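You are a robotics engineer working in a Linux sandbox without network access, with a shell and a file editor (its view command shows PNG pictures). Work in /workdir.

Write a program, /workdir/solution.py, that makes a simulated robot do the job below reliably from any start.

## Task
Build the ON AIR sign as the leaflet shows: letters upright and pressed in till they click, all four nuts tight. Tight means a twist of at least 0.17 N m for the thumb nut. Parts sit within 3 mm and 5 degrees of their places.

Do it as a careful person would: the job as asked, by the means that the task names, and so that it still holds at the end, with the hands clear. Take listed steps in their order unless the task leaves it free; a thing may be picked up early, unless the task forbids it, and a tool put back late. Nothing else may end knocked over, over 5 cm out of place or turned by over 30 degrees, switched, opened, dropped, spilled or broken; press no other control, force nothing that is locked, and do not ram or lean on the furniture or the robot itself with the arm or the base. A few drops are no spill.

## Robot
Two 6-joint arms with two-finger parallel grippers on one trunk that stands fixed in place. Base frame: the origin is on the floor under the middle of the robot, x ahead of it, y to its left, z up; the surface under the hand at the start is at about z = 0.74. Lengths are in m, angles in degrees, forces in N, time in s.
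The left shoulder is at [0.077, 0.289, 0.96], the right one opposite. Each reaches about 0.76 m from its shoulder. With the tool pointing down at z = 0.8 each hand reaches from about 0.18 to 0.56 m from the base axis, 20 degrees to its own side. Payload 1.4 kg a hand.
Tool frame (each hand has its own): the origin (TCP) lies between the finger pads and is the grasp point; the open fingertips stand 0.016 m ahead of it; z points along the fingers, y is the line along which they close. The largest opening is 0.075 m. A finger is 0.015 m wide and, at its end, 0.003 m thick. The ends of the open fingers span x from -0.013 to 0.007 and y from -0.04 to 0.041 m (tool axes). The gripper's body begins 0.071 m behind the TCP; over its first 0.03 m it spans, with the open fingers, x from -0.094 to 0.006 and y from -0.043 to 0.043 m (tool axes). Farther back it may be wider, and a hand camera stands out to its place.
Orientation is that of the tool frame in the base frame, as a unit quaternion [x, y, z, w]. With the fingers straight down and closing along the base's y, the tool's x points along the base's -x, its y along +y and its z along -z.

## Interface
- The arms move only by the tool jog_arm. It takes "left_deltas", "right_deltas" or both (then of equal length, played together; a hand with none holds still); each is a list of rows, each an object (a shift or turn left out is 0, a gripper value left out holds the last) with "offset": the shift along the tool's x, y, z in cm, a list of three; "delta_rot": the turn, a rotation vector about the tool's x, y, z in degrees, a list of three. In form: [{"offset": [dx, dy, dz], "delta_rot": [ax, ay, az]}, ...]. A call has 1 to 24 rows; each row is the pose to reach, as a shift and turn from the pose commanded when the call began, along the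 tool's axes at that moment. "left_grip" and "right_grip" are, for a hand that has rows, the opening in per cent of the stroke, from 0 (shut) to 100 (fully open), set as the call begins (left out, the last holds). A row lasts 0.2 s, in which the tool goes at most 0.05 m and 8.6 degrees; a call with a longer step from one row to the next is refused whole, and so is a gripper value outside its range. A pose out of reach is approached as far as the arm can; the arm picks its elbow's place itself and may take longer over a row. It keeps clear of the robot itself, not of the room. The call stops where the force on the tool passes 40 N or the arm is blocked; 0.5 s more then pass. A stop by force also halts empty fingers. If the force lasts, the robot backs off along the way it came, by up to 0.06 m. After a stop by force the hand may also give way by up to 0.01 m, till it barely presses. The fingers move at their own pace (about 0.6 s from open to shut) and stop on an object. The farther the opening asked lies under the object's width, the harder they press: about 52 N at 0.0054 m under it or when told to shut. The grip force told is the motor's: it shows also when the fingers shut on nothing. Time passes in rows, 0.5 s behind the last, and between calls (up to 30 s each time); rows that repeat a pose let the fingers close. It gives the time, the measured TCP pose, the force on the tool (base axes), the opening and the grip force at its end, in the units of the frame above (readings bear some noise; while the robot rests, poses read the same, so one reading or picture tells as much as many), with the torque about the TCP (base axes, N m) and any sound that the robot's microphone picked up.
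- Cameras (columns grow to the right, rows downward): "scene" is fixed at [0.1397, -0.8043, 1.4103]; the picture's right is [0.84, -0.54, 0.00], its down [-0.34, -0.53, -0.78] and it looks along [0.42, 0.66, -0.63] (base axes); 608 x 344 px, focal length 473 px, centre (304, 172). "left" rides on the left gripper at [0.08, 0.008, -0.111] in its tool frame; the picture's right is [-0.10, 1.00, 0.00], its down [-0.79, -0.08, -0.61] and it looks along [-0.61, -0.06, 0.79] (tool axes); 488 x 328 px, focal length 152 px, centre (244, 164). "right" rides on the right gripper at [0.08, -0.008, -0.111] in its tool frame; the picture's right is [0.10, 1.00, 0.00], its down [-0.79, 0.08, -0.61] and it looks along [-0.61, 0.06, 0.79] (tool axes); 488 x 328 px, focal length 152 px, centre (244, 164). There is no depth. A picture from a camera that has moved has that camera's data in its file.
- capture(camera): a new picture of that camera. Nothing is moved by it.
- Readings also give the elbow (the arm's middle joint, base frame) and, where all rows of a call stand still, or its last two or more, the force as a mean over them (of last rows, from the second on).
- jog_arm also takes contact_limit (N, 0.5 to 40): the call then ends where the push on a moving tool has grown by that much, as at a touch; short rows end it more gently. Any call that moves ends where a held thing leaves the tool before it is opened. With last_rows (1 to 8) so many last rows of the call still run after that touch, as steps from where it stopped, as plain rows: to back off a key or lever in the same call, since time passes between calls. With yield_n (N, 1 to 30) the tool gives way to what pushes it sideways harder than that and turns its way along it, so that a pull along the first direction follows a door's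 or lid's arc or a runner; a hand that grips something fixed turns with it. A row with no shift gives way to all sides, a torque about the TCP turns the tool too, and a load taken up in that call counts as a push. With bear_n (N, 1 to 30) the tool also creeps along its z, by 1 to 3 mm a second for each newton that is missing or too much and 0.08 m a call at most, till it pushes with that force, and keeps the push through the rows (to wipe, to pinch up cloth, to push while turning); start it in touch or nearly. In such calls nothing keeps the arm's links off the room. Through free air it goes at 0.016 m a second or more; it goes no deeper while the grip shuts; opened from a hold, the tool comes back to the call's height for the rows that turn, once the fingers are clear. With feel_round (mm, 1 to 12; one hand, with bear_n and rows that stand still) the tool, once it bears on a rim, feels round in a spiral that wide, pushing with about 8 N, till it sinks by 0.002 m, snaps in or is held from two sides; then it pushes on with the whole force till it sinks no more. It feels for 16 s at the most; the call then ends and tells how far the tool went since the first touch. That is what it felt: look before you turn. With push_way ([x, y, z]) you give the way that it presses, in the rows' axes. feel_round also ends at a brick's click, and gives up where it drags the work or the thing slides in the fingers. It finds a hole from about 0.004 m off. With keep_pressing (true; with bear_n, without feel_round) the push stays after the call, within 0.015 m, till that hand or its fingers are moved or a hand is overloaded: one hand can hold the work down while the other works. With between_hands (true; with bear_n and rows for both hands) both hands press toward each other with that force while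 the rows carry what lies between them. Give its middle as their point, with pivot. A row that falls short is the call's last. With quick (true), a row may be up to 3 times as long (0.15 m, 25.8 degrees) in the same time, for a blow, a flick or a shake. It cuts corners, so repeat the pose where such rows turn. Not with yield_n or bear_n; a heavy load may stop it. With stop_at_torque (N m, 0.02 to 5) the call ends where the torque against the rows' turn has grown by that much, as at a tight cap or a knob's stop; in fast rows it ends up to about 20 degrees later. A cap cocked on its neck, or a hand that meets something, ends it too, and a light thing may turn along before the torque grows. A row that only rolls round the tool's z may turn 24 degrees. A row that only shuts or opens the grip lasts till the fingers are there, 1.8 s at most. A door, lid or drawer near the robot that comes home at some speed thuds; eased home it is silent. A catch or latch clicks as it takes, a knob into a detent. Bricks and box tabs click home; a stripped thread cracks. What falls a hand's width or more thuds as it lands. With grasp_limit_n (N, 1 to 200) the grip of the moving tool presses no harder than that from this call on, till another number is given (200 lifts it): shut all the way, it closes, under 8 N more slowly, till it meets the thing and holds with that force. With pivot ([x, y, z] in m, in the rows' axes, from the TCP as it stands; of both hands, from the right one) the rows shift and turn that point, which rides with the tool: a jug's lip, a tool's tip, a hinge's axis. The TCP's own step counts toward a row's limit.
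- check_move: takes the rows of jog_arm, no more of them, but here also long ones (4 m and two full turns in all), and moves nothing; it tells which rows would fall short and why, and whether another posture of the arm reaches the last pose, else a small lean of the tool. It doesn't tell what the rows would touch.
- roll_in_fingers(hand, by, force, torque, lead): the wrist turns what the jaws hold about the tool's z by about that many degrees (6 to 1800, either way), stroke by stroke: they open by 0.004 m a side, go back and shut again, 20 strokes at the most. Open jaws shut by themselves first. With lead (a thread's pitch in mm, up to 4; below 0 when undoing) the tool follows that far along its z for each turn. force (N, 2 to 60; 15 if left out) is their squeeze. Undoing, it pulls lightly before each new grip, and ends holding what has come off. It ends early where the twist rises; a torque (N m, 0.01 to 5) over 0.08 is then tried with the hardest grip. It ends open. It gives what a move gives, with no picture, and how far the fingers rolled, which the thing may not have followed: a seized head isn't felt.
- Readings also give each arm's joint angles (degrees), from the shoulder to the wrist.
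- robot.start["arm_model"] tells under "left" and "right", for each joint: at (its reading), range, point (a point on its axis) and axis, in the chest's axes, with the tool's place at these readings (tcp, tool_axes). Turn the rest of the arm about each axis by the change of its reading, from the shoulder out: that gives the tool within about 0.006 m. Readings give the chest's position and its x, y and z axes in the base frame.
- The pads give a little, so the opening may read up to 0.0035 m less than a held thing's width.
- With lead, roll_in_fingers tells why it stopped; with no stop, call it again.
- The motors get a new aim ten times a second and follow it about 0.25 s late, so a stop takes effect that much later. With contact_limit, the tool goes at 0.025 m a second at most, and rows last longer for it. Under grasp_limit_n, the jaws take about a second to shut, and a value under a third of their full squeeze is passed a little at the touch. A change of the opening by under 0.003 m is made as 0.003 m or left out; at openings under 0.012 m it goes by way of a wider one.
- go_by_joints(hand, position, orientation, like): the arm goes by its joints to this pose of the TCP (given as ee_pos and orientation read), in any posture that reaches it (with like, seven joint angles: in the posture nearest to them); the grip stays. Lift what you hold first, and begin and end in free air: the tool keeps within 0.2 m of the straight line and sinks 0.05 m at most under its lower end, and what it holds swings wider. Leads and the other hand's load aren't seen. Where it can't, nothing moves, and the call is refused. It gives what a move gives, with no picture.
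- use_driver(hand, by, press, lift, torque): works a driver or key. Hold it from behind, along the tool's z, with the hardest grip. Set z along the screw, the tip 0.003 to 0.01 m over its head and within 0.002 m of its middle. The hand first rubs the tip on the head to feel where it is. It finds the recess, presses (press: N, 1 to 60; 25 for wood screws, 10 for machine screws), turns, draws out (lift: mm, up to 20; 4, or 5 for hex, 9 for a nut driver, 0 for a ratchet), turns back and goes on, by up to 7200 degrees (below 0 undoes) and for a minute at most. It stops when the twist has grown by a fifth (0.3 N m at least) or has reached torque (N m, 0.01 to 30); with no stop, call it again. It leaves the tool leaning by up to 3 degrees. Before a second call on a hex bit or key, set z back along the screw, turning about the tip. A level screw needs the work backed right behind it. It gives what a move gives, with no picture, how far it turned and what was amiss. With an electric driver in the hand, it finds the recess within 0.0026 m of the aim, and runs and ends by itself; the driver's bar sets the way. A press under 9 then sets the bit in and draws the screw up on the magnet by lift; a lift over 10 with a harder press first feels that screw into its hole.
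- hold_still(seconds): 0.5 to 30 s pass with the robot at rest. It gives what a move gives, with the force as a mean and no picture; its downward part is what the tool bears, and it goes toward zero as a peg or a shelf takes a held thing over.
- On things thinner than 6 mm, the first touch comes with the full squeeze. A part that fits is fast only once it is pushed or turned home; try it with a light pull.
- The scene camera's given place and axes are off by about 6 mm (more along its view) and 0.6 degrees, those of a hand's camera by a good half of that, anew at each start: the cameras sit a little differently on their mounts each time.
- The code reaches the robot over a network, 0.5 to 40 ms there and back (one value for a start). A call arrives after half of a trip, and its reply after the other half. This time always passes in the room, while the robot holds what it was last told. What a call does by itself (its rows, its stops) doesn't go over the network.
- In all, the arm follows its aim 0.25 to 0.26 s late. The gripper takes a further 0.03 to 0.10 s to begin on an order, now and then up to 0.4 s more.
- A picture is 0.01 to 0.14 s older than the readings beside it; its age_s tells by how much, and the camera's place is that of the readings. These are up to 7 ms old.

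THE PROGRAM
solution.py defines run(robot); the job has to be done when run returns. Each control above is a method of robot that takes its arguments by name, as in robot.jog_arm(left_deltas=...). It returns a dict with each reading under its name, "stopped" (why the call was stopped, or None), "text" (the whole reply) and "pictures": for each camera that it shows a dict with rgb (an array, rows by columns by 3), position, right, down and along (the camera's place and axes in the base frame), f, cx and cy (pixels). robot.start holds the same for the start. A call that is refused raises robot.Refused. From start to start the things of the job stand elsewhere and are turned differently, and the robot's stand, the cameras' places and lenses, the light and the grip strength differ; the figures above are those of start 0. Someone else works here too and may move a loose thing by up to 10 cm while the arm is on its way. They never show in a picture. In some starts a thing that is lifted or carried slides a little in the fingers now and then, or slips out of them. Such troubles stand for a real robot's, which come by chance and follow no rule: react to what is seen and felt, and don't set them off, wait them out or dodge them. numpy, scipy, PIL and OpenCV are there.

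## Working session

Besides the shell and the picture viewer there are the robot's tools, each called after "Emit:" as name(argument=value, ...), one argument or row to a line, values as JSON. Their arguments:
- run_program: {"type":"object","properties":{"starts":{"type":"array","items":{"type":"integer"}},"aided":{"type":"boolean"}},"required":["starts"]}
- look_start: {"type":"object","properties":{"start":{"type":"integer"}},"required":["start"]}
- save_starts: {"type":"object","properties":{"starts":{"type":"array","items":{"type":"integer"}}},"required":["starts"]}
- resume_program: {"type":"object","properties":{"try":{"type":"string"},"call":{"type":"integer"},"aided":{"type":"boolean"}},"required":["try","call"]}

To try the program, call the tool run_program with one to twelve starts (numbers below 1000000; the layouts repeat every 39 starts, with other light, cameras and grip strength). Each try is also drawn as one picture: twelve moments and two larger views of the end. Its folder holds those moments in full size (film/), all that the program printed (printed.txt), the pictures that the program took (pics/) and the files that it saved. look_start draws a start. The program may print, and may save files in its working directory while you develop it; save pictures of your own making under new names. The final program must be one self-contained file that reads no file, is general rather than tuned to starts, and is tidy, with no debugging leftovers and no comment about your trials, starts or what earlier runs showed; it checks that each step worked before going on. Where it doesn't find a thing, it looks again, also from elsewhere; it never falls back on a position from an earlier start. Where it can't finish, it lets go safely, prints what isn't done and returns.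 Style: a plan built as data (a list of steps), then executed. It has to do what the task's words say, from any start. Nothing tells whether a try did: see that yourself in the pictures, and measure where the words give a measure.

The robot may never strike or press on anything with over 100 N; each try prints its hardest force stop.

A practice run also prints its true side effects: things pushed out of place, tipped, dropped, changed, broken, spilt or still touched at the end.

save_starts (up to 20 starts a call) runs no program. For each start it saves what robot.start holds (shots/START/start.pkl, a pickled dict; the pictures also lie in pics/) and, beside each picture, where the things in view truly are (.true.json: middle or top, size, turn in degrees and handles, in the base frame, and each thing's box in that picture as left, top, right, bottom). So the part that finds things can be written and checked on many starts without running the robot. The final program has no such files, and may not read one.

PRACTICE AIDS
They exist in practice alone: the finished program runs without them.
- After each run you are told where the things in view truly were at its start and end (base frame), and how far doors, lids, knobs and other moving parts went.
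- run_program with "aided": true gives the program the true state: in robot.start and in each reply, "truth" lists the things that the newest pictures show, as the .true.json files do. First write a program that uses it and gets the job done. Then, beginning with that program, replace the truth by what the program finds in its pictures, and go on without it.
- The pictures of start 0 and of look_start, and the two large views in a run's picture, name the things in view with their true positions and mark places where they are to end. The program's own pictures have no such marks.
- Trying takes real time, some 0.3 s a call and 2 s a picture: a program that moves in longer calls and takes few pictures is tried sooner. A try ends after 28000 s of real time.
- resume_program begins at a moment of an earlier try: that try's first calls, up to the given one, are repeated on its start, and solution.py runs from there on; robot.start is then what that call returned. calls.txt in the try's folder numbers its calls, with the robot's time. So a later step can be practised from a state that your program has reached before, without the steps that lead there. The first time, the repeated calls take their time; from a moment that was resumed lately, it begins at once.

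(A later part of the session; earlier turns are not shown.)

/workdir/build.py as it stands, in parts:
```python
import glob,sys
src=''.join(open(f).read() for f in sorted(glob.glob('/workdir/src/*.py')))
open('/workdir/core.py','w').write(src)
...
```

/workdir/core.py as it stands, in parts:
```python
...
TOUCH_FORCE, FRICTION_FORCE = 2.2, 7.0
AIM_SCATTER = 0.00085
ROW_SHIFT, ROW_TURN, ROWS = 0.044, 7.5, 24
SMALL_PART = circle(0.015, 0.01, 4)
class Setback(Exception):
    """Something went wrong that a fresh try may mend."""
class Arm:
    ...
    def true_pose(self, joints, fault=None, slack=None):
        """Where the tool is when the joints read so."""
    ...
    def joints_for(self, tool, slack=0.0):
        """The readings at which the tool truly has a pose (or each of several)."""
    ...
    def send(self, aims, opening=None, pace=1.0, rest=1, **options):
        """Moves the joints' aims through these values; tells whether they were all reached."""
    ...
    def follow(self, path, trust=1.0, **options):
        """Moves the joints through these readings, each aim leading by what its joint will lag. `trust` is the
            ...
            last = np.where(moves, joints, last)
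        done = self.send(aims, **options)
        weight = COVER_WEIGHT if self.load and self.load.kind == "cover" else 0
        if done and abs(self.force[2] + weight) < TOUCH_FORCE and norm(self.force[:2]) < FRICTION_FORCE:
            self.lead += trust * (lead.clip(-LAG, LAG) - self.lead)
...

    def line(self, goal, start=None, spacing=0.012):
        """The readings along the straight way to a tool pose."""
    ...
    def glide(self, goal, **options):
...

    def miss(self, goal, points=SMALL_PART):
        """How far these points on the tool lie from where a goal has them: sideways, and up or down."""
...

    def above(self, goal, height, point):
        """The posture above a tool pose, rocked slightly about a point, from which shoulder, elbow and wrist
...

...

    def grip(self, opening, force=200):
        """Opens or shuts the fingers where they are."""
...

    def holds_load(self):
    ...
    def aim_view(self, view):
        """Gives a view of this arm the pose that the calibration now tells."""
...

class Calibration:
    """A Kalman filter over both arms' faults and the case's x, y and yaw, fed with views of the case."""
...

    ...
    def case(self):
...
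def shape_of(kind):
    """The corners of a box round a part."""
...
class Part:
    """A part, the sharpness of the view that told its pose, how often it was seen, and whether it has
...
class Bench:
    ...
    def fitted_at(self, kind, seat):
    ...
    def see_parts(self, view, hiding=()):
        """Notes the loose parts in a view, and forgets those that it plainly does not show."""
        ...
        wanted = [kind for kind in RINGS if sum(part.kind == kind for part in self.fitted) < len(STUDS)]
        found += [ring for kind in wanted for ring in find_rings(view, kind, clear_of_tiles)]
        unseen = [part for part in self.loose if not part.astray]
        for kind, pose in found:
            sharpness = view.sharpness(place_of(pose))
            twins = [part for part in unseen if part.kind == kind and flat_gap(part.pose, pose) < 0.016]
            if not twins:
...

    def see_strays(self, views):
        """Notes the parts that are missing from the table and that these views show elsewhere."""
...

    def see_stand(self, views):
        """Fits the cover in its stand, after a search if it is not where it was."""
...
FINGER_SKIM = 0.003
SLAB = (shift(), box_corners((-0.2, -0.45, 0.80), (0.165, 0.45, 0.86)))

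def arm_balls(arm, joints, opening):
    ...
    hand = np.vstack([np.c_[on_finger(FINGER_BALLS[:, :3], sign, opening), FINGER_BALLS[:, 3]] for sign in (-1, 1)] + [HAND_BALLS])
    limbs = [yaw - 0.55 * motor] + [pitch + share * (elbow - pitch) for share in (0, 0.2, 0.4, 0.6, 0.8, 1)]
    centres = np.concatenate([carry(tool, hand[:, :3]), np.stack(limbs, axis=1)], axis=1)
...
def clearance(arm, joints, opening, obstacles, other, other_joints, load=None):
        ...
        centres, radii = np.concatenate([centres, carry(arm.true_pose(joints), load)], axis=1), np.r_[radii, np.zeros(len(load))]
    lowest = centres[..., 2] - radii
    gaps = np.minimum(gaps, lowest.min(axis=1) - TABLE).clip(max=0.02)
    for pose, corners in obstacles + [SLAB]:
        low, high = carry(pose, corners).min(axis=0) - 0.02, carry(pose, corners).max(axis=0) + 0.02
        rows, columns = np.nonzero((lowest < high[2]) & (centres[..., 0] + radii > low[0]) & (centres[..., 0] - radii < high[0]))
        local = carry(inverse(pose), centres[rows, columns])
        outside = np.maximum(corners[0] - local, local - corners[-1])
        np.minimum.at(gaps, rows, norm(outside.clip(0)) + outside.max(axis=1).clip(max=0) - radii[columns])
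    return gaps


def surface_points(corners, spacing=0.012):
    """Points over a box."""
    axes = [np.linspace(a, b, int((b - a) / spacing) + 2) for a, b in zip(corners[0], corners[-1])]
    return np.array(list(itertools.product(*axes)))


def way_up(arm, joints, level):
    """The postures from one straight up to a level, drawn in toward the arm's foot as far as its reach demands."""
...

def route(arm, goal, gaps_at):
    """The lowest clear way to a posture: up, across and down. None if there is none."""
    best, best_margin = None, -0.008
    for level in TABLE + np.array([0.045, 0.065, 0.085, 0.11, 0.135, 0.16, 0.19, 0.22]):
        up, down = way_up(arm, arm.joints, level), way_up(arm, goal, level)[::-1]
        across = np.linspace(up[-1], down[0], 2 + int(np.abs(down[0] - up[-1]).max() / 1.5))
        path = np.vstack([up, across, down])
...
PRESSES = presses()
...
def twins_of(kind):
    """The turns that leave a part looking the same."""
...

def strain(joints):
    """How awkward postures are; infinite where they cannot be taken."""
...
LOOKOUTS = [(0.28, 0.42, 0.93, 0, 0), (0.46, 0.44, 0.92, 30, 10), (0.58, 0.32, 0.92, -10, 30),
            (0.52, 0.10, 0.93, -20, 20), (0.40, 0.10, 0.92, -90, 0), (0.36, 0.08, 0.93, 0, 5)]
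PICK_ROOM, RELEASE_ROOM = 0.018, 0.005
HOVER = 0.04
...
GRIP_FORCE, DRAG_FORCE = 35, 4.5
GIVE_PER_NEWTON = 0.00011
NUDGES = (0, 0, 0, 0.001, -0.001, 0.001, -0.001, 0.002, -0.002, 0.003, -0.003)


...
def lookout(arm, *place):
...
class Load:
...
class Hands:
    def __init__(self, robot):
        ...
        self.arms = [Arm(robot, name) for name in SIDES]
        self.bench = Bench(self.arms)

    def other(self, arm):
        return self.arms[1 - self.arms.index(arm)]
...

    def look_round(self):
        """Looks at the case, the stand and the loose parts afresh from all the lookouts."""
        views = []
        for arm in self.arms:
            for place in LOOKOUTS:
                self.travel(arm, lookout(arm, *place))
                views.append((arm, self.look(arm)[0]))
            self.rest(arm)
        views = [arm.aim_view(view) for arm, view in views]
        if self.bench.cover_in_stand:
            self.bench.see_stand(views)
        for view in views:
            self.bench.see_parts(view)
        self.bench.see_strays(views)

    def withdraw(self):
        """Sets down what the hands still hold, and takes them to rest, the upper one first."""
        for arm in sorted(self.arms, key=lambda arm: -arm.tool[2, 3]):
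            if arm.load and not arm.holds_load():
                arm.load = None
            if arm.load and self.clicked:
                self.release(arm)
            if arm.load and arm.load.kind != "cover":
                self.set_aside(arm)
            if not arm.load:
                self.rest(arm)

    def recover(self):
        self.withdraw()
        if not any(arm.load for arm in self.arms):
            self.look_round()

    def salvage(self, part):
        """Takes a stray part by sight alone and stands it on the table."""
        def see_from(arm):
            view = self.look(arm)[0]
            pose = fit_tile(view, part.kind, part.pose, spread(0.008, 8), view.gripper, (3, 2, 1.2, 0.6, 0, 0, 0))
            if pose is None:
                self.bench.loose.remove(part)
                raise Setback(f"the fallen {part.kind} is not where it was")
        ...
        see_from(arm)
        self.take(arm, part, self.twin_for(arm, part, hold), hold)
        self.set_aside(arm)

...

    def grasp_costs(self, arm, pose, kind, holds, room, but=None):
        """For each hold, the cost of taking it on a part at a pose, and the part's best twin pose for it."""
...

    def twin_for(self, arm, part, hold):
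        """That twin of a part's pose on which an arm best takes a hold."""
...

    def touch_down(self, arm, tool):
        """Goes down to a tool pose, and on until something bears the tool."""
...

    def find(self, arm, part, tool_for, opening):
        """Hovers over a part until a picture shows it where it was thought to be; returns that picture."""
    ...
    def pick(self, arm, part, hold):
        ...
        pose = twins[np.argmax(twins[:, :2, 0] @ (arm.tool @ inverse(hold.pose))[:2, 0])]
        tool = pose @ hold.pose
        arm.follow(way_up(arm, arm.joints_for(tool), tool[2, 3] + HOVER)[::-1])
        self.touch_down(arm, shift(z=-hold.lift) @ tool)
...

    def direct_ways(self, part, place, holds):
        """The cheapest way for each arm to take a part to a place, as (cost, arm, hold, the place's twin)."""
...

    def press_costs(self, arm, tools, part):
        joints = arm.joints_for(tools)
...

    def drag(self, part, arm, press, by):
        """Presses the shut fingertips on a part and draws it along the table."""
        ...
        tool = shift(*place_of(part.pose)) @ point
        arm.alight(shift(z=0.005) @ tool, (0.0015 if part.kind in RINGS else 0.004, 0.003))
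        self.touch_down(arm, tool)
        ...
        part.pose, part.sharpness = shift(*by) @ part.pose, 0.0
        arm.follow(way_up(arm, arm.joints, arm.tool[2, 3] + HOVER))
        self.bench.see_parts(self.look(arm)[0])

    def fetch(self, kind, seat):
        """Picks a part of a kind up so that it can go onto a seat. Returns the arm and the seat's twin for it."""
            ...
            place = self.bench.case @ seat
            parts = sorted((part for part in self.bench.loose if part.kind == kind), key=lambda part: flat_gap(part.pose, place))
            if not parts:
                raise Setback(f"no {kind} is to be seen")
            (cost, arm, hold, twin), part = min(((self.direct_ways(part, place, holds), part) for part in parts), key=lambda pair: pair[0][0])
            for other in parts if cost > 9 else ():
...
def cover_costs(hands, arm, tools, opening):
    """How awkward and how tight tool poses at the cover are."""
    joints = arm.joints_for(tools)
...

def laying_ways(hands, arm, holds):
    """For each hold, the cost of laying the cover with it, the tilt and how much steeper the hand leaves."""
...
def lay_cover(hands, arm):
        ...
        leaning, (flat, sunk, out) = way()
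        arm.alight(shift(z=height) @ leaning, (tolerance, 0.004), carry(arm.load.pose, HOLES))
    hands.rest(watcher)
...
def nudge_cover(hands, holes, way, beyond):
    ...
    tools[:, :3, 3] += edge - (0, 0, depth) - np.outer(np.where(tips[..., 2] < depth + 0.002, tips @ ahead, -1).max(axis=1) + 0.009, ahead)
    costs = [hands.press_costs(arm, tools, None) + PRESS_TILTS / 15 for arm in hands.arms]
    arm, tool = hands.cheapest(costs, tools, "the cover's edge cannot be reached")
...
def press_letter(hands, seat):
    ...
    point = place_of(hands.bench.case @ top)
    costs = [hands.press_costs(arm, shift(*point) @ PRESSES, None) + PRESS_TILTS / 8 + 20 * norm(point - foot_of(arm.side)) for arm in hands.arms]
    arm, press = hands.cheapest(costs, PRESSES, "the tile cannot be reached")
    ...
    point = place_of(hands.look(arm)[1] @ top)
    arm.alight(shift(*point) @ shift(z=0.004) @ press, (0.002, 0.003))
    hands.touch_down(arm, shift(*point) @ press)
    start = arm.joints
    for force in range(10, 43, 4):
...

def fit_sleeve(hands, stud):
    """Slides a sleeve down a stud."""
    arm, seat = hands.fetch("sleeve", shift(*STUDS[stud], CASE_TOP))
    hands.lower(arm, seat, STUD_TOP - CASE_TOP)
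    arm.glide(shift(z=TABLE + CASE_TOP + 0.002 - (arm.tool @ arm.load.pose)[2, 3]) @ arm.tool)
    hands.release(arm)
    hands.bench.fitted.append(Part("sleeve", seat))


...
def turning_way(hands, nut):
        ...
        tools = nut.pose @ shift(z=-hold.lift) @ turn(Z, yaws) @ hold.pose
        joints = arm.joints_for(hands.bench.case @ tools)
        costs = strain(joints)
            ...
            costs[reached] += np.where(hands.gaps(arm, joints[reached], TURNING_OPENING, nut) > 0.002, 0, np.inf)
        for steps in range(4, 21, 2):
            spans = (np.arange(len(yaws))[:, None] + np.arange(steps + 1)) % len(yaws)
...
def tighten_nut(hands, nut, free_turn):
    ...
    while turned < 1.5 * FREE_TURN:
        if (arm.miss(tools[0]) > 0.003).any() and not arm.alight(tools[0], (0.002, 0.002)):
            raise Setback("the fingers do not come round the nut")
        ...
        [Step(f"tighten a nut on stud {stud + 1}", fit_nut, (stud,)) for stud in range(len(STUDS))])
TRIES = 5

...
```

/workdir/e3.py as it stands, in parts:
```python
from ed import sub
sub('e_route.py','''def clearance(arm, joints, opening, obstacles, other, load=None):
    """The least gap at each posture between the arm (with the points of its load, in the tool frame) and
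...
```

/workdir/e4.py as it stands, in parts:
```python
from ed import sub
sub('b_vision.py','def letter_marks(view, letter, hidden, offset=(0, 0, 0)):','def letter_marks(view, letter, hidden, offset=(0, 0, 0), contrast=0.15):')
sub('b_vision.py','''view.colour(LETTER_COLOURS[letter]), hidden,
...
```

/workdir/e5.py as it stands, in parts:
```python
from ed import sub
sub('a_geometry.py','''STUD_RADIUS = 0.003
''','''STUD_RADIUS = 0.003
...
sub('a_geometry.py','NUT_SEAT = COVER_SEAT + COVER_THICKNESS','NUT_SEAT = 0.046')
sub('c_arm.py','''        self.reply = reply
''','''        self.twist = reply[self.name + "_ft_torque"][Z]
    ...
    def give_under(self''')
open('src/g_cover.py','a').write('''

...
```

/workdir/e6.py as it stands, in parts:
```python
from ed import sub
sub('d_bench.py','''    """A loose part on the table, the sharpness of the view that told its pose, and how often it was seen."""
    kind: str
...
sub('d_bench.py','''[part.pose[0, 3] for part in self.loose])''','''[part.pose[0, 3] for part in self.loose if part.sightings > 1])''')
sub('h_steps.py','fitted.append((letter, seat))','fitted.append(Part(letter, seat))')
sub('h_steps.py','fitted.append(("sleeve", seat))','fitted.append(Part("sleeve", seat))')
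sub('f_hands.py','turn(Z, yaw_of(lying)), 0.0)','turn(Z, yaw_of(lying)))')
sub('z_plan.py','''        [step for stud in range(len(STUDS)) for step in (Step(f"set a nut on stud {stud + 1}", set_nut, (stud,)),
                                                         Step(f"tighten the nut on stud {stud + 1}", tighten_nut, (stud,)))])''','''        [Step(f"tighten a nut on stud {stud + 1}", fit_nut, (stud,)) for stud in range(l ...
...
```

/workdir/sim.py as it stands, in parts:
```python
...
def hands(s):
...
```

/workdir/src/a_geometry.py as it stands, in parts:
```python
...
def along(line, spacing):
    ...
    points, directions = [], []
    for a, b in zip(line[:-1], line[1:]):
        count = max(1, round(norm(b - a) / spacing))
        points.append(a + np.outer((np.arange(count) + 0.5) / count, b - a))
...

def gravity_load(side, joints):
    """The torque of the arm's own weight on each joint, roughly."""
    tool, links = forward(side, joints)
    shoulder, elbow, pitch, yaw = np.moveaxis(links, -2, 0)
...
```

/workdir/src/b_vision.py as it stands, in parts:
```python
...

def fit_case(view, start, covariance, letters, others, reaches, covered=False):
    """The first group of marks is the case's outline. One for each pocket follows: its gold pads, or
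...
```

```bash
cd /workdir && python3 - <<'E'
from ed import sub
def cut(f,a,b,new):
    s=open('src/'+f).read();i=s.index(a);j=s.index(b,i);open('src/'+f,'w').write(s[:i]+new+s[j:])
cut('c_arm.py','    def above(','    def grip(','')
sub('c_arm.py','AIM_SCATTER = 0.00085\n','GIVE_PER_NEWTON = 0.00011\nAIM_SCATTER = 0.00085\n')
sub('f_hands.py','GIVE_PER_NEWTON = 0.00011\n','')
sub('c_arm.py','''        done = self.send(aims, **options)
''','''        done = self.send(aims, **options)
        self.slack = np.clip(self.slack + (self.joints[0] - last[0]) / 0.1, -1, 1)
''')
sub('c_arm.py','''class Calibration:''','''class Descent:
    """A way down to a tool pose. It rocks the tool slightly about some of its points, so that shoulder,
    elbow and wrist all keep moving: a joint that barely moves sticks, and spoils the landing."""
    HOP = 0.014
    ROCKS = np.linspace(-2.5, 2.5, 21)

    def __init__(self, arm, goal, points=SMALL_PART):
        self.arm, self.goal, self.points, self.doubt = arm, goal, points, 6.0
        joints = arm.joints_for(goal)
        self.heading = turn(Z, -arm.side * joints[0])
        slopes = np.array([arm.joints_for(shift(*step) @ goal) - joints for step in -1e-4 * np.eye(3)]) / 1e-4
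        top, hop, bottom = (arm.joints_for(self.pose(height, self.ROCKS)) for height in (0.021, self.HOP, -0.013))
        margins = (np.abs(hop - joints)[:, 1:4] / (AIM_SCATTER * norm(slopes.T)[1:4])).min(axis=1)
        merits = np.where(np.minimum(joint_room(top), joint_room(bottom)) > 1, margins.clip(max=5), -9)
        self.rock = self.ROCKS[np.argmax(merits - 0.5 * np.abs(self.ROCKS))]

    def pose(self, height, rock):
        pivot = shift(*carry(self.goal, self.points).mean(axis=0)) @ self.heading
        return shift(z=height) @ pivot @ turn(Y, rock * height / self.HOP) @ inverse(pivot) @ self.goal

    def go(self, height, trust=0.0, **options):
        joints = self.arm.joints_for(self.pose(height, self.rock), self.arm.slack)
        if joint_room(joints) < 0 or not self.arm.follow([joints], trust, **options):
            raise Setback("the arm was stopped on its way down")

    @property
    def borne(self):
        return self.arm.force[2] > TOUCH_FORCE

    @property
    def height(self):
        """How far above the goal the tool is, allowing for its give under a push."""
        rise = carry(self.arm.tool, self.points) - carry(self.goal, self.points)
        return rise[:, 2].mean() + GIVE_PER_NEWTON * self.arm.force[2]

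    def alight(self, tolerance, height=0.0):
        """Hops down to a height until it is met, sideways and vertically; tells whether it was."""
        for attempt in range(8):
            trust = self.doubt / (self.doubt + 1)
            self.doubt = trust + 0.08
            self.go(height + self.HOP)
            self.go(height, trust, pace=0.15, rest=2)
            if (self.arm.miss(self.pose(height, self.rock), self.points) < np.array(tolerance) * (1 + 0.15 * attempt)).all():
                return True
            if self.borne and self.height > height + 0.004:
                break
        return False

    def touch(self, tolerance, enough=-1.0):
        """Goes down until something bears the tool or a height is passed; returns the height reached."""
        if self.alight((tolerance, 0.004), 0.006) or not self.borne:
            for height in (-0.005, -0.009, -0.013):
                self.go(height, pace=0.08, rest=2)
                if self.borne or self.height < enough:
                    break
            else:
                raise Setback("nothing was felt where something should be")
        return self.height


class Calibration:''')
# slab in both frames
sub('e_route.py','SLAB = (shift(), box_corners((-0.2, -0.45, 0.80), (0.165, 0.45, 0.86)))','SLAB = box_corners((-0.2, -0.45, 0.80), (0.17, 0.45, 0.865))')
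cut('e_route.py','    lowest = centres[..., 2] - radii','def surface_points','''    lowest = centres[..., 2] - radii
    gaps = np.minimum(gaps, lowest.min(axis=1) - TABLE).clip(max=0.02)

    def keep_off(corners, rows, columns, local):
        outside = np.maximum(corners[0] - local, local - corners[-1])
        np.minimum.at(gaps, rows, norm(outside.clip(0)) + outside.max(axis=1).clip(max=0) - radii[columns])

    for pose, corners in obstacles:
        low, high = carry(pose, corners).min(axis=0) - 0.02, carry(pose, corners).max(axis=0) + 0.02
        rows, columns = np.nonzero((lowest < high[2]) & (centres[..., 0] + radii > low[0]) & (centres[..., 0] - radii < high[0]))
        keep_off(corners, rows, columns, carry(inverse(pose), centres[rows, columns]))
    as_read = carry(forward(arm.side, joints)[0] @ inverse(arm.true_pose(joints)), centres)
    rows, columns = np.nonzero(as_read[..., 0] - radii < SLAB[-1, 0] + 0.02)
    keep_off(SLAB, rows, columns, as_read[rows, columns])
    return gaps


''')
sub('e_route.py','''    for level in TABLE + np.array([0.045, 0.065, 0.085, 0.11, 0.135, 0.16, 0.19, 0.22]):
        up, down = way_up(arm, arm.joints, level), way_up(arm, goal, level)[::-1]
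''','''    clear = arm.tool[2, 3] + 0.02 * (gaps_at(arm.joints[None])[0] < 0.006)
    for level in TABLE + np.array([0.045, 0.065, 0.085, 0.11, 0.135, 0.16, 0.19, 0.22]):
        up, down = way_up(arm, arm.joints, max(level, clear)), way_up(arm, goal, level)[::-1]
''')
sub('a_geometry.py','''    for a, b in zip(line[:-1], line[1:]):
''','''    for a, b in zip(line[:-1], line[1:]):
''')
# hands
sub('f_hands.py','''        self.bench = Bench(self.arms)
''','''        self.bench = Bench(self.arms)
        self.mishaps = []
''')
cut('f_hands.py','    def look_round(','    def salvage(','''    def look_round(self):
        """Looks at the case, the stand and the parts afresh, each time from slightly different places."""
        views, random = [], np.random.default_rng(len(self.mishaps))
        for arm in self.arms:
            for place in LOOKOUTS:
                joints = lookout(arm, *(place + random.uniform(-1, 1, 5) * (0.04, 0.05, 0, 25, 5)))
                clear = strain(joints) < 3 and self.gaps(arm, joints[None], STROKE)[0] > 0.018
                self.travel(arm, joints if clear else lookout(arm, *place))
                views.append((arm, *self.look(arm)))
            self.rest(arm)
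        self.bench.see_studs([(view, case) for _, view, case in views])
        views = [arm.aim_view(view) for arm, view, _ in views]
        if self.bench.cover_in_stand:
            self.bench.see_stand(views)
        for view in views:
            self.bench.see_parts(view)
        self.bench.see_strays(views)

    def withdraw(self):
        """Sets down what the hands still hold, and takes them to rest, the upper one first."""
        for arm in sorted(self.arms, key=lambda arm: -arm.tool[2, 3]):
            if arm.load and not arm.holds_load():
                arm.load = None
            if arm.load and self.clicked:
                self.release(arm)
            arm.rise(min(0.04, TABLE + 0.11 - arm.tool[2, 3]))
            if arm.load and arm.load.kind != "cover":
                self.set_aside(arm)
            if not arm.load:
                self.rest(arm)

    def recover(self):
        """Notes where the hands were when something went wrong, frees them and looks round."""
        self.mishaps += [(arm, arm.tool) for arm in self.arms]
        self.withdraw()
        if not any(arm.load for arm in self.arms):
            self.look_round()

''')
cut('f_hands.py','    def grasp_costs(','    def twin_for(','''    def costs(self, arm, tools, opening, but, tightness):
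        """How awkward tool poses are, how tight, and how like those at which something has gone wrong.
        `tightness` gives the least gap, an ample gap, and the cost of having only the least."""
        joints, (least, ample, penalty) = arm.joints_for(tools), tightness
        costs = strain(joints)
        reached = np.isfinite(costs)
        if reached.any():
            gaps = self.gaps(arm, joints[reached], opening, but)
            costs[reached] += np.where(gaps > least, penalty * (ample - gaps).clip(0) / (ample - least), np.inf)
        for tool in (tool for owner, tool in self.mishaps if owner is arm):
            costs += 3 * (norm(tools[..., :2, 3] - tool[:2, 3]) < 0.025) * (norm(tools[..., :3, 1] - tool[:3, 1]) < 0.4)
        return costs

    def press_costs(self, arm, tools, but=None):
        return self.costs(arm, tools, 0, but, (0.003, 0.012, 3.6))

    def grasp_costs(self, arm, pose, kind, holds, room, but=None):
        """For each hold, the cost of taking it on a part at a pose, and the part's best twin pose for it."""
        twins = pose @ twins_of(kind)
        tools = twins[None] @ np.array([hold.pose for hold in holds])[:, None]
        costs, widths = 0.5 * np.minimum(strain(arm.joints_for(shift(z=0.03) @ tools)), 6), np.array([hold.width for hold in holds])
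        for width in set(widths):
            costs[widths == width] += self.costs(arm, tools[widths == width], width + room, but, (0.001, 0.005, 8))
        return costs.min(axis=1), twins[costs.argmin(axis=1)]

''')
cut('f_hands.py','    def press_costs(self, arm, tools, part):','    def drag(','')
cut('f_hands.py','    def touch_down(','    def find(','')
cut('f_hands.py','''        tool = pose @ hold.pose
        arm.follow(way_up''','    def direct_ways(','''        descent = Descent(arm, shift(z=-hold.lift) @ pose @ hold.pose)
        rise = descent.touch(0.004)
        if rise > 0.008:
            raise Setback(f"a finger came down on something beside the {part.kind}")
        sight = carry(pose, (0, 0, shape_of(part.kind)[-1, 2])) - place_of(view.camera)
        self.take(descent, part, shift(*(sight * rise / sight[2])) @ pose, hold)

    def take(self, descent, part, pose, hold):
        """Comes down on a part that is known to have a pose, and shuts the fingers on it."""
        arm, descent.goal = descent.arm, pose @ hold.pose
        if not descent.alight((0.0025, 0.0012)):
            raise Setback("the arm does not come to its place")
        arm.grip(0, GRIP_FORCE)
        self.bench.loose.remove(part)
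        felt = frame(inverse(hold.pose)[:3, :3], place_of(inverse(arm.tool) @ pose) * (1, 0, 1))
        arm.load = Load(part.kind, felt, hold.width, felt)
        self.look(arm)

    def release(self, arm, room=RELEASE_ROOM):
        """Opens the fingers and lifts them clear."""
        arm.grip(arm.load.width + room)
        arm.load = None
        arm.rise(0.03)

    def put_down(self, arm, pose):
        """Sets the held part on the table."""
        self.travel(arm, self.hover(arm, pose @ inverse(arm.load.pose), 0.02))
        self.look(arm)
        Descent(arm, pose @ inverse(arm.load.pose)).touch(0.005)
        lying = arm.tool @ arm.load.pose
        arm.glide(arm.tool)
        self.bench.loose.append(Part(arm.load.kind, shift(*place_of(lying)[:2], TABLE) @ turn(Z, yaw_of(lying)), sightings=2))
        self.release(arm, PICK_ROOM)

    def lower(self, arm, seat, lip):
        """Feels the lip above a seat with the held part set askew, then pecks until the part has gone past it."""
        load = arm.load

        def goal_for(case, offset):
            return case @ shift(z=lip) @ seat @ offset @ inverse(load.pose)

        askew = shift(y=0.005) if load.kind in RINGS else turn(Z, 9)
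        self.travel(arm, self.hover(arm, goal_for(self.bench.case, askew), 0.018))
        descent = Descent(arm, goal_for(self.look(arm)[1], askew), carry(load.pose, shape_of(load.kind)[::2] * 0.5))
        level, past = descent.touch(0.002, -0.008), -min(0.55 * lip, 0.006)
        if level < -0.008:
            return
        if abs(level) > 0.0025:
            load.felt, level = inverse(arm.tool) @ shift(z=-level) @ arm.tool @ load.felt, 0.0
        for nudge in NUDGES:
            descent.go(0.012)
            descent.goal = shift(*(arm.tool[:2, :2] @ nudge), level) @ goal_for(self.look(arm)[1], shift())
            if descent.touch(0.0015, past) < past or self.clicked:
                return
        raise Setback(f"the {load.kind} does not go onto its place")

''')
sub('f_hands.py','NUDGES = (0, 0, 0, 0.001, -0.001, 0.001, -0.001, 0.002, -0.002, 0.003, -0.003)','''NUDGES = np.array([(0, 0), (0, 0), (0, 0), (1, 0), (-1, 0), (0, 1), (0, -1), (1, 0), (-1, 0), (2, 0), (-2, 0),
                   (1, 1), (-1, -1), (1, -1), (-1, 1), (3, 0), (-3, 0)]) / 1000''')
sub('f_hands.py','''        self.take(arm, part, self.twin_for(arm, part, hold), hold)
''','''        pose = self.twin_for(arm, part, hold)
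        descent = Descent(arm, pose @ hold.pose)
        descent.alight((0.004, 0.004), 0.008)
        self.take(descent, part, pose, hold)
''')
cut('f_hands.py','        arm.alight(shift(z=0.005) @ tool, (0.0015','        for share in','        depth = Descent(arm, tool).touch(0.0015 if part.kind in RINGS else 0.004) - 0.003\n')
sub('f_hands.py','        arm.follow(way_up(arm, arm.joints, arm.tool[2, 3] + HOVER))\n','        arm.rise(HOVER)\n')
sub('f_hands.py','''            parts = sorted((part for part in self.bench.loose if part.kind == kind), key=lambda part: flat_gap(part.pose, place))
            if not parts:
                raise Setback(f"no {kind} is to be seen")
''','''            parts = sorted(self.sure_parts(kind), key=lambda part: flat_gap(part.pose, place))
''')
sub('f_hands.py','''    def fetch(self, kind, seat):''','''    def sure_parts(self, kind):
        """The loose parts of a kind that have been seen twice, after a second look if there are none."""
        while True:
            parts = [part for part in self.bench.loose if part.kind == kind]
            if not parts:
                raise Setback(f"no {kind} is to be seen")
            if any(part.sightings > 1 for part in parts):
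                return [part for part in parts if part.sightings > 1]
            part = max(parts, key=lambda part: part.sharpness)
            self.bench.see_parts(self.look(self.watch(carry(part.pose, shape_of(kind)), self.arms))[0])
            self.bench.loose = [other for other in self.bench.loose if other is not part or part.sightings > 1]

    def fetch(self, kind, seat):''')
# rise and way_up as Arm methods
s=open('src/e_route.py').read();i=s.index('def way_up(');j=s.index('def route(');s=s[:i]+s[j:]
i=s.index('def strain(');st=s[i:].rstrip()+'\n';s=s[:i].rstrip()+'\n';open('src/e_route.py','w').write(s)
sub('a_geometry.py','def gravity_load(',st+'\n\ndef gravity_load(')
sub('c_arm.py','''    def miss(''','''    def way_up(self, joints, level):
        """The postures from one straight up to a level, drawn in toward the arm's foot as far as its reach demands."""
        tool = self.true_pose(joints)
        inward = (foot_of(self.side) - place_of(tool))[:2]
        for pull in np.arange(0, 0.2, 0.01) if tool[2, 3] < level else ():
            path = self.line(shift(*(pull * inward / norm(inward)), level - tool[2, 3]) @ tool, tool)
            if strain(path[-1]) < np.inf and joint_room(path).min() > 0:
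                return np.vstack([joints, path])
        return joints[None]

    def rise(self, height):
        if height > 0:
            self.follow(self.way_up(self.joints, self.tool[2, 3] + height))

    def miss(''')
import re,glob
for f in glob.glob('src/*.py'):
    s=open(f).read()
    s=re.sub(r'arm\.follow\(way_up\(arm, arm\.joints, arm\.tool\[2, 3\] \+ ([0-9.]+)\)\)',r'arm.rise(\1)',s).replace('way_up(arm, ','arm.way_up(')
    open(f,'w').write(s)
# cover, steps, nuts
cut('g_cover.py','    """How awkward and how tight tool poses at the cover','def laying_ways','''    return hands.costs(arm, tools, opening, "cover", (0.001, 0.012, 2.2))


''')
sub('g_cover.py','        arm.alight(shift(z=height) @ leaning, (tolerance, 0.004), carry(arm.load.pose, HOLES))','        Descent(arm, shift(z=height) @ leaning, carry(arm.load.pose, HOLES)).alight((tolerance, 0.003))')
sub('g_cover.py','hands.press_costs(arm, tools, None)','hands.press_costs(arm, tools)')
sub('h_steps.py','shift(*point) @ PRESSES, None)','shift(*point) @ PRESSES)')
sub('h_steps.py','''    arm.alight(shift(*point) @ shift(z=0.004) @ press, (0.002, 0.003))
    hands.touch_down(arm, shift(*point) @ press)
''','''    Descent(arm, shift(*point) @ press).touch(0.0025)
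''')
cut('h_steps.py','def fit_sleeve','    arm, seat = hands.fetch("sleeve"','''def fit_sleeve(hands, stud):
    """Slides a sleeve down a stud, unless one is there already."""
    if hands.bench.fitted_at("sleeve", shift(*STUDS[stud])):
        return
''')
sub('h_steps.py','''    hands.bench.fitted.append(Part("sleeve", seat))
''','''    if ring_on_stud("sleeve", stud, *hands.look(arm)) is False:
        raise Setback("the sleeve is not on its stud")
    hands.bench.fitted.append(Part("sleeve", seat))
''')
cut('i_nuts.py','        joints = arm.joints_for(hands.bench.case @ tools)','        for steps in','        costs = hands.costs(arm, hands.bench.case @ tools, TURNING_OPENING, nut, (0.002, 0.005, 1))\n')
sub('i_nuts.py','not arm.alight(tools[0], (0.002, 0.002))','not Descent(arm, tools[0]).alight((0.002, 0.002))')
# bench
sub('d_bench.py','''        found += [ring for kind in wanted for ring in find_rings(view, kind, clear_of_tiles)]
        unseen = [part for part in self.loose if not part.astray]
''','''        unseen = [part for part in self.loose if not part.astray]
        for kind in wanted:
            found += find_rings(view, kind, clear_of_tiles, [part.pose for part in unseen if part.kind == kind and part.sightings > 1])
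''')
sub('d_bench.py','''    def see_strays(''','''    def see_studs(self, looks):
        """Brings the rings on the studs in line with what most of these views, each with its case, show."""
        kind, height = ("sleeve", CASE_TOP) if self.cover is None else ("nut", THREAD_START)
        for stud, place in enumerate(STUDS):
            votes, known = [ring_on_stud(kind, stud, *look) for look in looks], self.fitted_at(kind, shift(*place))
            if not known and votes.count(True) > 2 * votes.count(False) + 1:
                self.fitted.append(Part(kind, shift(*place, height)))
            if known and votes.count(False) > 2 * votes.count(True) + 1:
                self.fitted.remove(known)

    def see_strays(''')
sub('b_vision.py','''def fit_case(''','''def ring_on_stud(kind, stud, view, case):
    """Whether a stud carries a ring; None if the view does not tell."""
    height, image, least = (CASE_TOP, view.grey, 0.33) if kind == "sleeve" else (NUT_SEAT + 0.013, view.colour(BRASS), 0.12)
    points = carry(case @ shift(*STUDS[stud]), circle(0.0065, height))
    pixels = view.project(points)
    pixels = pixels[view.sees(pixels, view.gripper)]
    if len(pixels) < len(points) / 2 or view.sharpness(points[0]) < 0.33:
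        return None
    return bool(np.median(view.sample(image, pixels)) > least)


def fit_case(''')
sub('z_plan.py','TRIES = 5','TRIES = 8')
E
python3 build.py; cat > z29.py <<'E'
from ds import *
R={}
for run,k,h,arm,v,T in views('054_*'):
    if h.step==0 or arm.load: continue
    kind='sleeve' if h.step<10 else 'nut' if h.step>10 else None
    if not kind: continue
    for i,xy in enumerate(STUDS):
        height,image=(CASE_TOP,v.grey) if kind=='sleeve' else (NUT_SEAT+.013,v.colour(BRASS))
        if ring_on_stud(kind,i,v,h.bench.case) is None: continue
        P=carry(h.bench.case@shift(*xy),circle(.0065,height));px=v.project(P);px=px[v.sees(px,v.gripper)]
        R.setdefault((kind,any(n==kind and norm((p-P.mean(0))[:2])<.012 for n,p,t in T)),[]).append(np.median(v.sample(image,px)))
for k,x in R.items(): print(k,len(x),np.round(np.percentile(x,[0,1,5,25,50,75,95,99,100]),2))
E
python3 z29.py; python3 -W error -c "
from core import *
print([ (len(l),np.round(norm(np.diff(l,axis=0)).min(),4)) for v in STROKES.values() for l in v], COVER_RIM.shape)"; grep -h -A1 Warning runs/054*/printed.txt | head -4
```

```text
('sleeve', False) 337 [0.12 0.15 0.17 0.2  0.22 0.25 0.31 0.33 0.35]
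('sleeve', True) 97 [0.06 0.1  0.13 0.17 0.24 0.38 0.7  0.76 1.22]
('nut', True) 85 [-0.01  0.05  0.36  0.47  0.51  0.55  0.66  0.68  0.71]
('nut', False) 141 [-0.18 -0.13 -0.1  -0.07 -0.06 -0.04 -0.01 -0.01 -0.  ]
[(25, np.float64(0.0032)), (4, np.float64(0.036)), (3, np.float64(0.0383)), (2, np.float64(0.017)), (2, np.float64(0.036)), (2, np.float64(0.016)), (2, np.float64(0.016)), (8, np.float64(0.0065)), (2, np.float64(0.0208))] (46, 3)
solution.py:114: RuntimeWarning: invalid value encountered in divide
  directions.append(np.tile((b - a) / norm(b - a), (count, 1)))
--
solution.py:114: RuntimeWarning: invalid value encountered in divide
```

```bash
cd /workdir && ls && wc -l src/* && cat build.py && cat xr.py xs.py xc.py dev.py
```

```text
D.pkl
FE.pkl
S.pkl
__pycache__
a1.py
build.py
c0.py
c1.py
c2.py
c3.py
c4.py
c5.py
c6.py
c7.py
c8.py
c9.py
cl.sh
core.py
dbg.py
dev.py
ds.py
e1.py
e2.py
e3.py
e4.py
e5.py
e6.py
ed.py
f1.py
g0.py
g1.py
g2.py
g3.py
g4.py
g5.py
g6.py
k0.py
kin.py
lay.py
lg.sh
mkshots.py
mont.py
n1.py
n2.py
pic.py
pics
q1.py
q2.py
q3.py
q4.py
r1.py
r2.py
r3.py
r4.py
r5.py
rp.py
runs
s0.py
shots
sim.py
sl.sh
solution.py
src
src_052
src_054
st.sh
start0
t1.py
t2.py
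t3.py
t4.py
t5.py
t6.py
tab.py
v
x1.py
x2.py
x3.py
x4.py
x5.py
x6.py
x7.py
x8.py
x9.py
xc.py
xl.py
xr.py
xs.py
y1.py
z1.py
z10.py
z11.py
z12.py
z13.py
z14.py
z15.py
z16.py
z17.py
z18.py
z19.py
z2.py
z20.py
z21.py
z22.py
z23.py
z24.py
z25.py
z26.py
z27.py
z28.py
z29.py
z3.py
z4.py
z5.py
z6.py
z7.py
z8.py
z9.py
   270 src/a_geometry.py
   498 src/b_vision.py
   297 src/c_arm.py
   175 src/d_bench.py
   128 src/e_route.py
   489 src/f_hands.py
   223 src/g_cover.py
    51 src/h_steps.py
    77 src/i_nuts.py
    43 src/z_plan.py
  2251 total
import glob,sys
src=''.join(open(f).read() for f in sorted(glob.glob('/workdir/src/*.py')))
open('/workdir/core.py','w').write(src)
if len(sys.argv)>1:
    open('/workdir/solution.py','w').write(src+(''.join('\n\n'+open(f).read() for f in sys.argv[1:]) if sys.argv[1]!='final' else ''))
T0=time.time();_co=carry_out
def carry_out(hands,step):
    i=PLAN.index(step);say('=====STEP',i,step.title,'cpu %.0f'%time.process_time(),'real %.0f'%(time.time()-T0),'sim',max(a.reply['time_s'] for a in hands.arms));hands.step=i;save(hands,f's{i}')
    try: return _co(hands,step)
    except Exception: say(traceback.format_exc());raise
_sbi=Setback.__init__
def _sb(self,*a): _sbi(self,*a);say('SETBACK',*a,'<',' '.join(f.name for f in traceback.extract_stack()[-6:-1]))
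Setback.__init__=_sb
_rec=Hands.recover
def _recover(h): save(h,f'r{h.robot.n}');_rec(h);say('RECOVERED',[(p.kind,np.round(1000*place_of(p.pose)[:2]).astype(int).tolist(),p.sightings) for p in h.bench.loose])
Hands.recover=_recover
_ts=turn_stroke
def turn_stroke(arm,tools,twists,by_feel):
    n=len(twists);r=_ts(arm,tools,twists,by_feel);say('STROKE',len(tools),r,twists[n:],'miss',1000*arm.miss(tools[r]));return r
_run=run
_H=Hands.__init__
def _init(h,robot): _H(h,robot);robot.hands=h
Hands.__init__=_init
def run(robot): _run(Spy(robot))
def go_on(robot,path,step=None,fix=None,until=99,recover=False):
    robot=Spy(robot);h=restore(robot,'/workdir/runs/'+path+'.pkl')
    if fix: fix(h)
    if recover: h.recover()
    for s in PLAN[h.step if step is None else step:until]:
        if not carry_out(h,s): print('FAILED',s.title);break
    h.withdraw()
_tn=tighten_nut
def tighten_nut(hands,nut,free_turn):
    a,t=turning_way(hands,nut);say('TURNING',a.name,len(t),'pitch %.0f'%(180-lean_of(t[0])))
    if lean_of(t[0])<178: _tn(hands,nut,free_turn)
def ctrue(robot):
    c=true(robot,'case');t=true(robot,'cover');st=[(x['centre'],x['yaw'],x['tilt']) for x in robot.truth or [] if x['name']=='cover stand']
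    return ('TRUE cover',t[0] if t else '','case',c[0][:2] if c else '', st)
_sc=see_cover
def see_cover(hands,arm,expected):
    r=_sc(hands,arm,expected);say('COVER',arm.name,mm(r),'holes z',1000*(carry(r,HOLES)[:,2]-COVER_SEAT),*ctrue(hands.robot));return r
_tw=taking_way
def taking_way(hands):
    r=_tw(hands);say('COVERWAY',r[0].name,mm(r[1]),r[2]);return r
import pickle,time,os,sys,traceback
np.set_printoptions(precision=2,suppress=True,linewidth=220)
LOG=open('log.txt','w');os.makedirs('ck',exist_ok=True)
def say(*a):
    print(*a,file=LOG,flush=True)
class Spy:
    """counts calls, logs replies"""
    def __init__(s,robot): s.r=robot;s.n=0;s.shots=0;s.hands=None;s.start=robot.start;s.Refused=robot.Refused;s.truth=robot.start.get('truth')
    def __getattr__(s,k):
        if k.startswith('__') or k=='r': raise AttributeError(k)
        f=getattr(s.r,k)
        def g(**kw):
            r=f(**kw);s.n+=1
            if r.get('truth'): s.truth=r['truth']
            t=r['text']
            if k!='capture':
                h=kw.get('hand') or ('left' if 'left_deltas' in kw else 'right')
                o={a:b for a,b in kw.items() if 'deltas' not in a and a not in('hand','push_way')}
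                head=' | '.join(l for l in t.split('\n') if not l.startswith(('time_s','left_','right_','chest ','stops so far','left joints allow','right joints allow')))
                say(f'  #{s.n} {r["time_s"]:.1f} {k[:4]} {h[0]} n={len(kw.get(h+"_deltas",[]))}',o or '',1000*np.array(r[h+'_ee_pos']),'F',r.get(h+'_mean force',r[h+'_wrist_force']),'w',r[h+'_gripper_width'],'T',r[h+'_ft_torque'][2],head[:400])
            else:
                s.shots+=1;say(f'  #{s.n} capture {s.shots}')
                if s.hands: s.hands.truth=s.truth;s.hands.cam=kw['camera'];s.hands.meta={k:v for k,v in r['pictures'][kw['camera']].items() if k!='rgb'};save(s.hands,s.shots,True)
            return r
        return g
def save(h,tag,quiet=False):
    r=h.robot;h.robot=None
    for a in h.arms: a.robot=None
    class P(pickle.Pickler):
        def persistent_id(s,o): return o.__name__ if isinstance(o,type) and globals().get(o.__name__) is o and o.__module__==Hands.__module__ else None
    with open(f'ck/{tag}.pkl','wb') as f: P(f).dump((r.n,h))
    if not quiet: say('CHECKPOINT',tag,r.n)
    h.robot=r
    for a in h.arms: a.robot=r
def restore(robot,path):
    import pickle as pk
    class U(pk.Unpickler):
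        def persistent_load(s,n): return globals()[n]
    n,h=U(open(path,'rb')).load();robot.n=n;h.robot=robot
    for a in h.arms: a.robot=robot
    robot.hands=h
    return h
def mm(T): 
    s=as_step(T);return np.r_[1000*s[:3],s[3:]]
NAMES=dict(zip('ONAIR',['red','orange','yellow','green','blue']))|{'sleeve':'spacer','nut':'thumb','case':'sign case','cover':'clear cover'}
def true(robot,kind): return [(t['centre'],t['yaw'],t['tilt'],t['foot_top_z']) for t in robot.truth or [] if t['name'].startswith(NAMES[kind])]
def traced(cls,name,show):
    f=getattr(cls,name)
    def g(*a,**k):
        t=time.time();r=f(*a,**k)
        try: say(name.upper(),show(r,*a),'(%.1fs)'%(time.time()-t))
        except Exception as e: say(name,'show failed',repr(e))
        return r
    setattr(cls,name,g)
def _way(r,h,part,*a): return (part.kind,place_of(part.pose)[:2],round(float(r[0]),1))+((r[1].name,r[2].pitch,r[2].width,place_of(r[3])[:2]) if r[1] else ())
traced(Hands,'relay_way',_way)
def _look(r,h,arm):
    o=[] if r[1] is h.bench.case else ['case',mm(inverse(h.bench.case)@r[1])[[0,1,2,5]]]
    if arm.load:
        T=arm.tool@arm.load.pose;o+=['held',arm.load.kind,1000*place_of(arm.load.pose),'in case',mm(inverse(r[1])@T)[:3],'lean %.1f'%lean_of(T)]
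        tr=true(h.robot,arm.load.kind);tc=true(h.robot,'case')
        if tr and tc:
            C=shift(*tc[0][0][:2],TABLE)@turn(Z,yaw_of(r[1]));t=min(tr,key=lambda t:norm(np.array(t[0])-place_of(T)))
            o+=['true',1000*carry(inverse(C),[*t[0][:2],t[3][0]]),t[2]]
    return ' '.join(map(str,o))
traced(Hands,'look',_look)
traced(Hands,'pick',lambda r,h,arm,part,hold:(arm.name,part.kind,hold.pitch,hold.width,mm(hold.pose@arm.load.pose)))
traced(Hands,'touch_down',lambda r,h,arm,tool:'rise %.1f'%(1000*(carry(arm.tool,FINGER_FACE)[:,2].min()+GIVE_PER_NEWTON*arm.force[2]-TABLE)))
traced(Hands,'lower',lambda r,h,arm,seat,lip:mm(inverse(h.bench.case@seat)@arm.tool@arm.load.pose))
traced(Hands,'drag_way',lambda r,h,part:(part.kind,place_of(part.pose)[:2])+((r[0].name,'tilt %.0f'%(180-lean_of(r[1])),1000*r[2][:2]) if r else ()))
traced(Hands,'take',lambda r,h,arm,part,pose,hold:(arm.name,part.kind,hold.pitch,1000*place_of(pose),'lean %.0f'%lean_of(pose)))
traced(Bench,'see_strays',lambda r,b,views:[(p.kind,1000*place_of(p.pose),'lean %.0f'%lean_of(p.pose)) for p in b.loose if p.astray])
```

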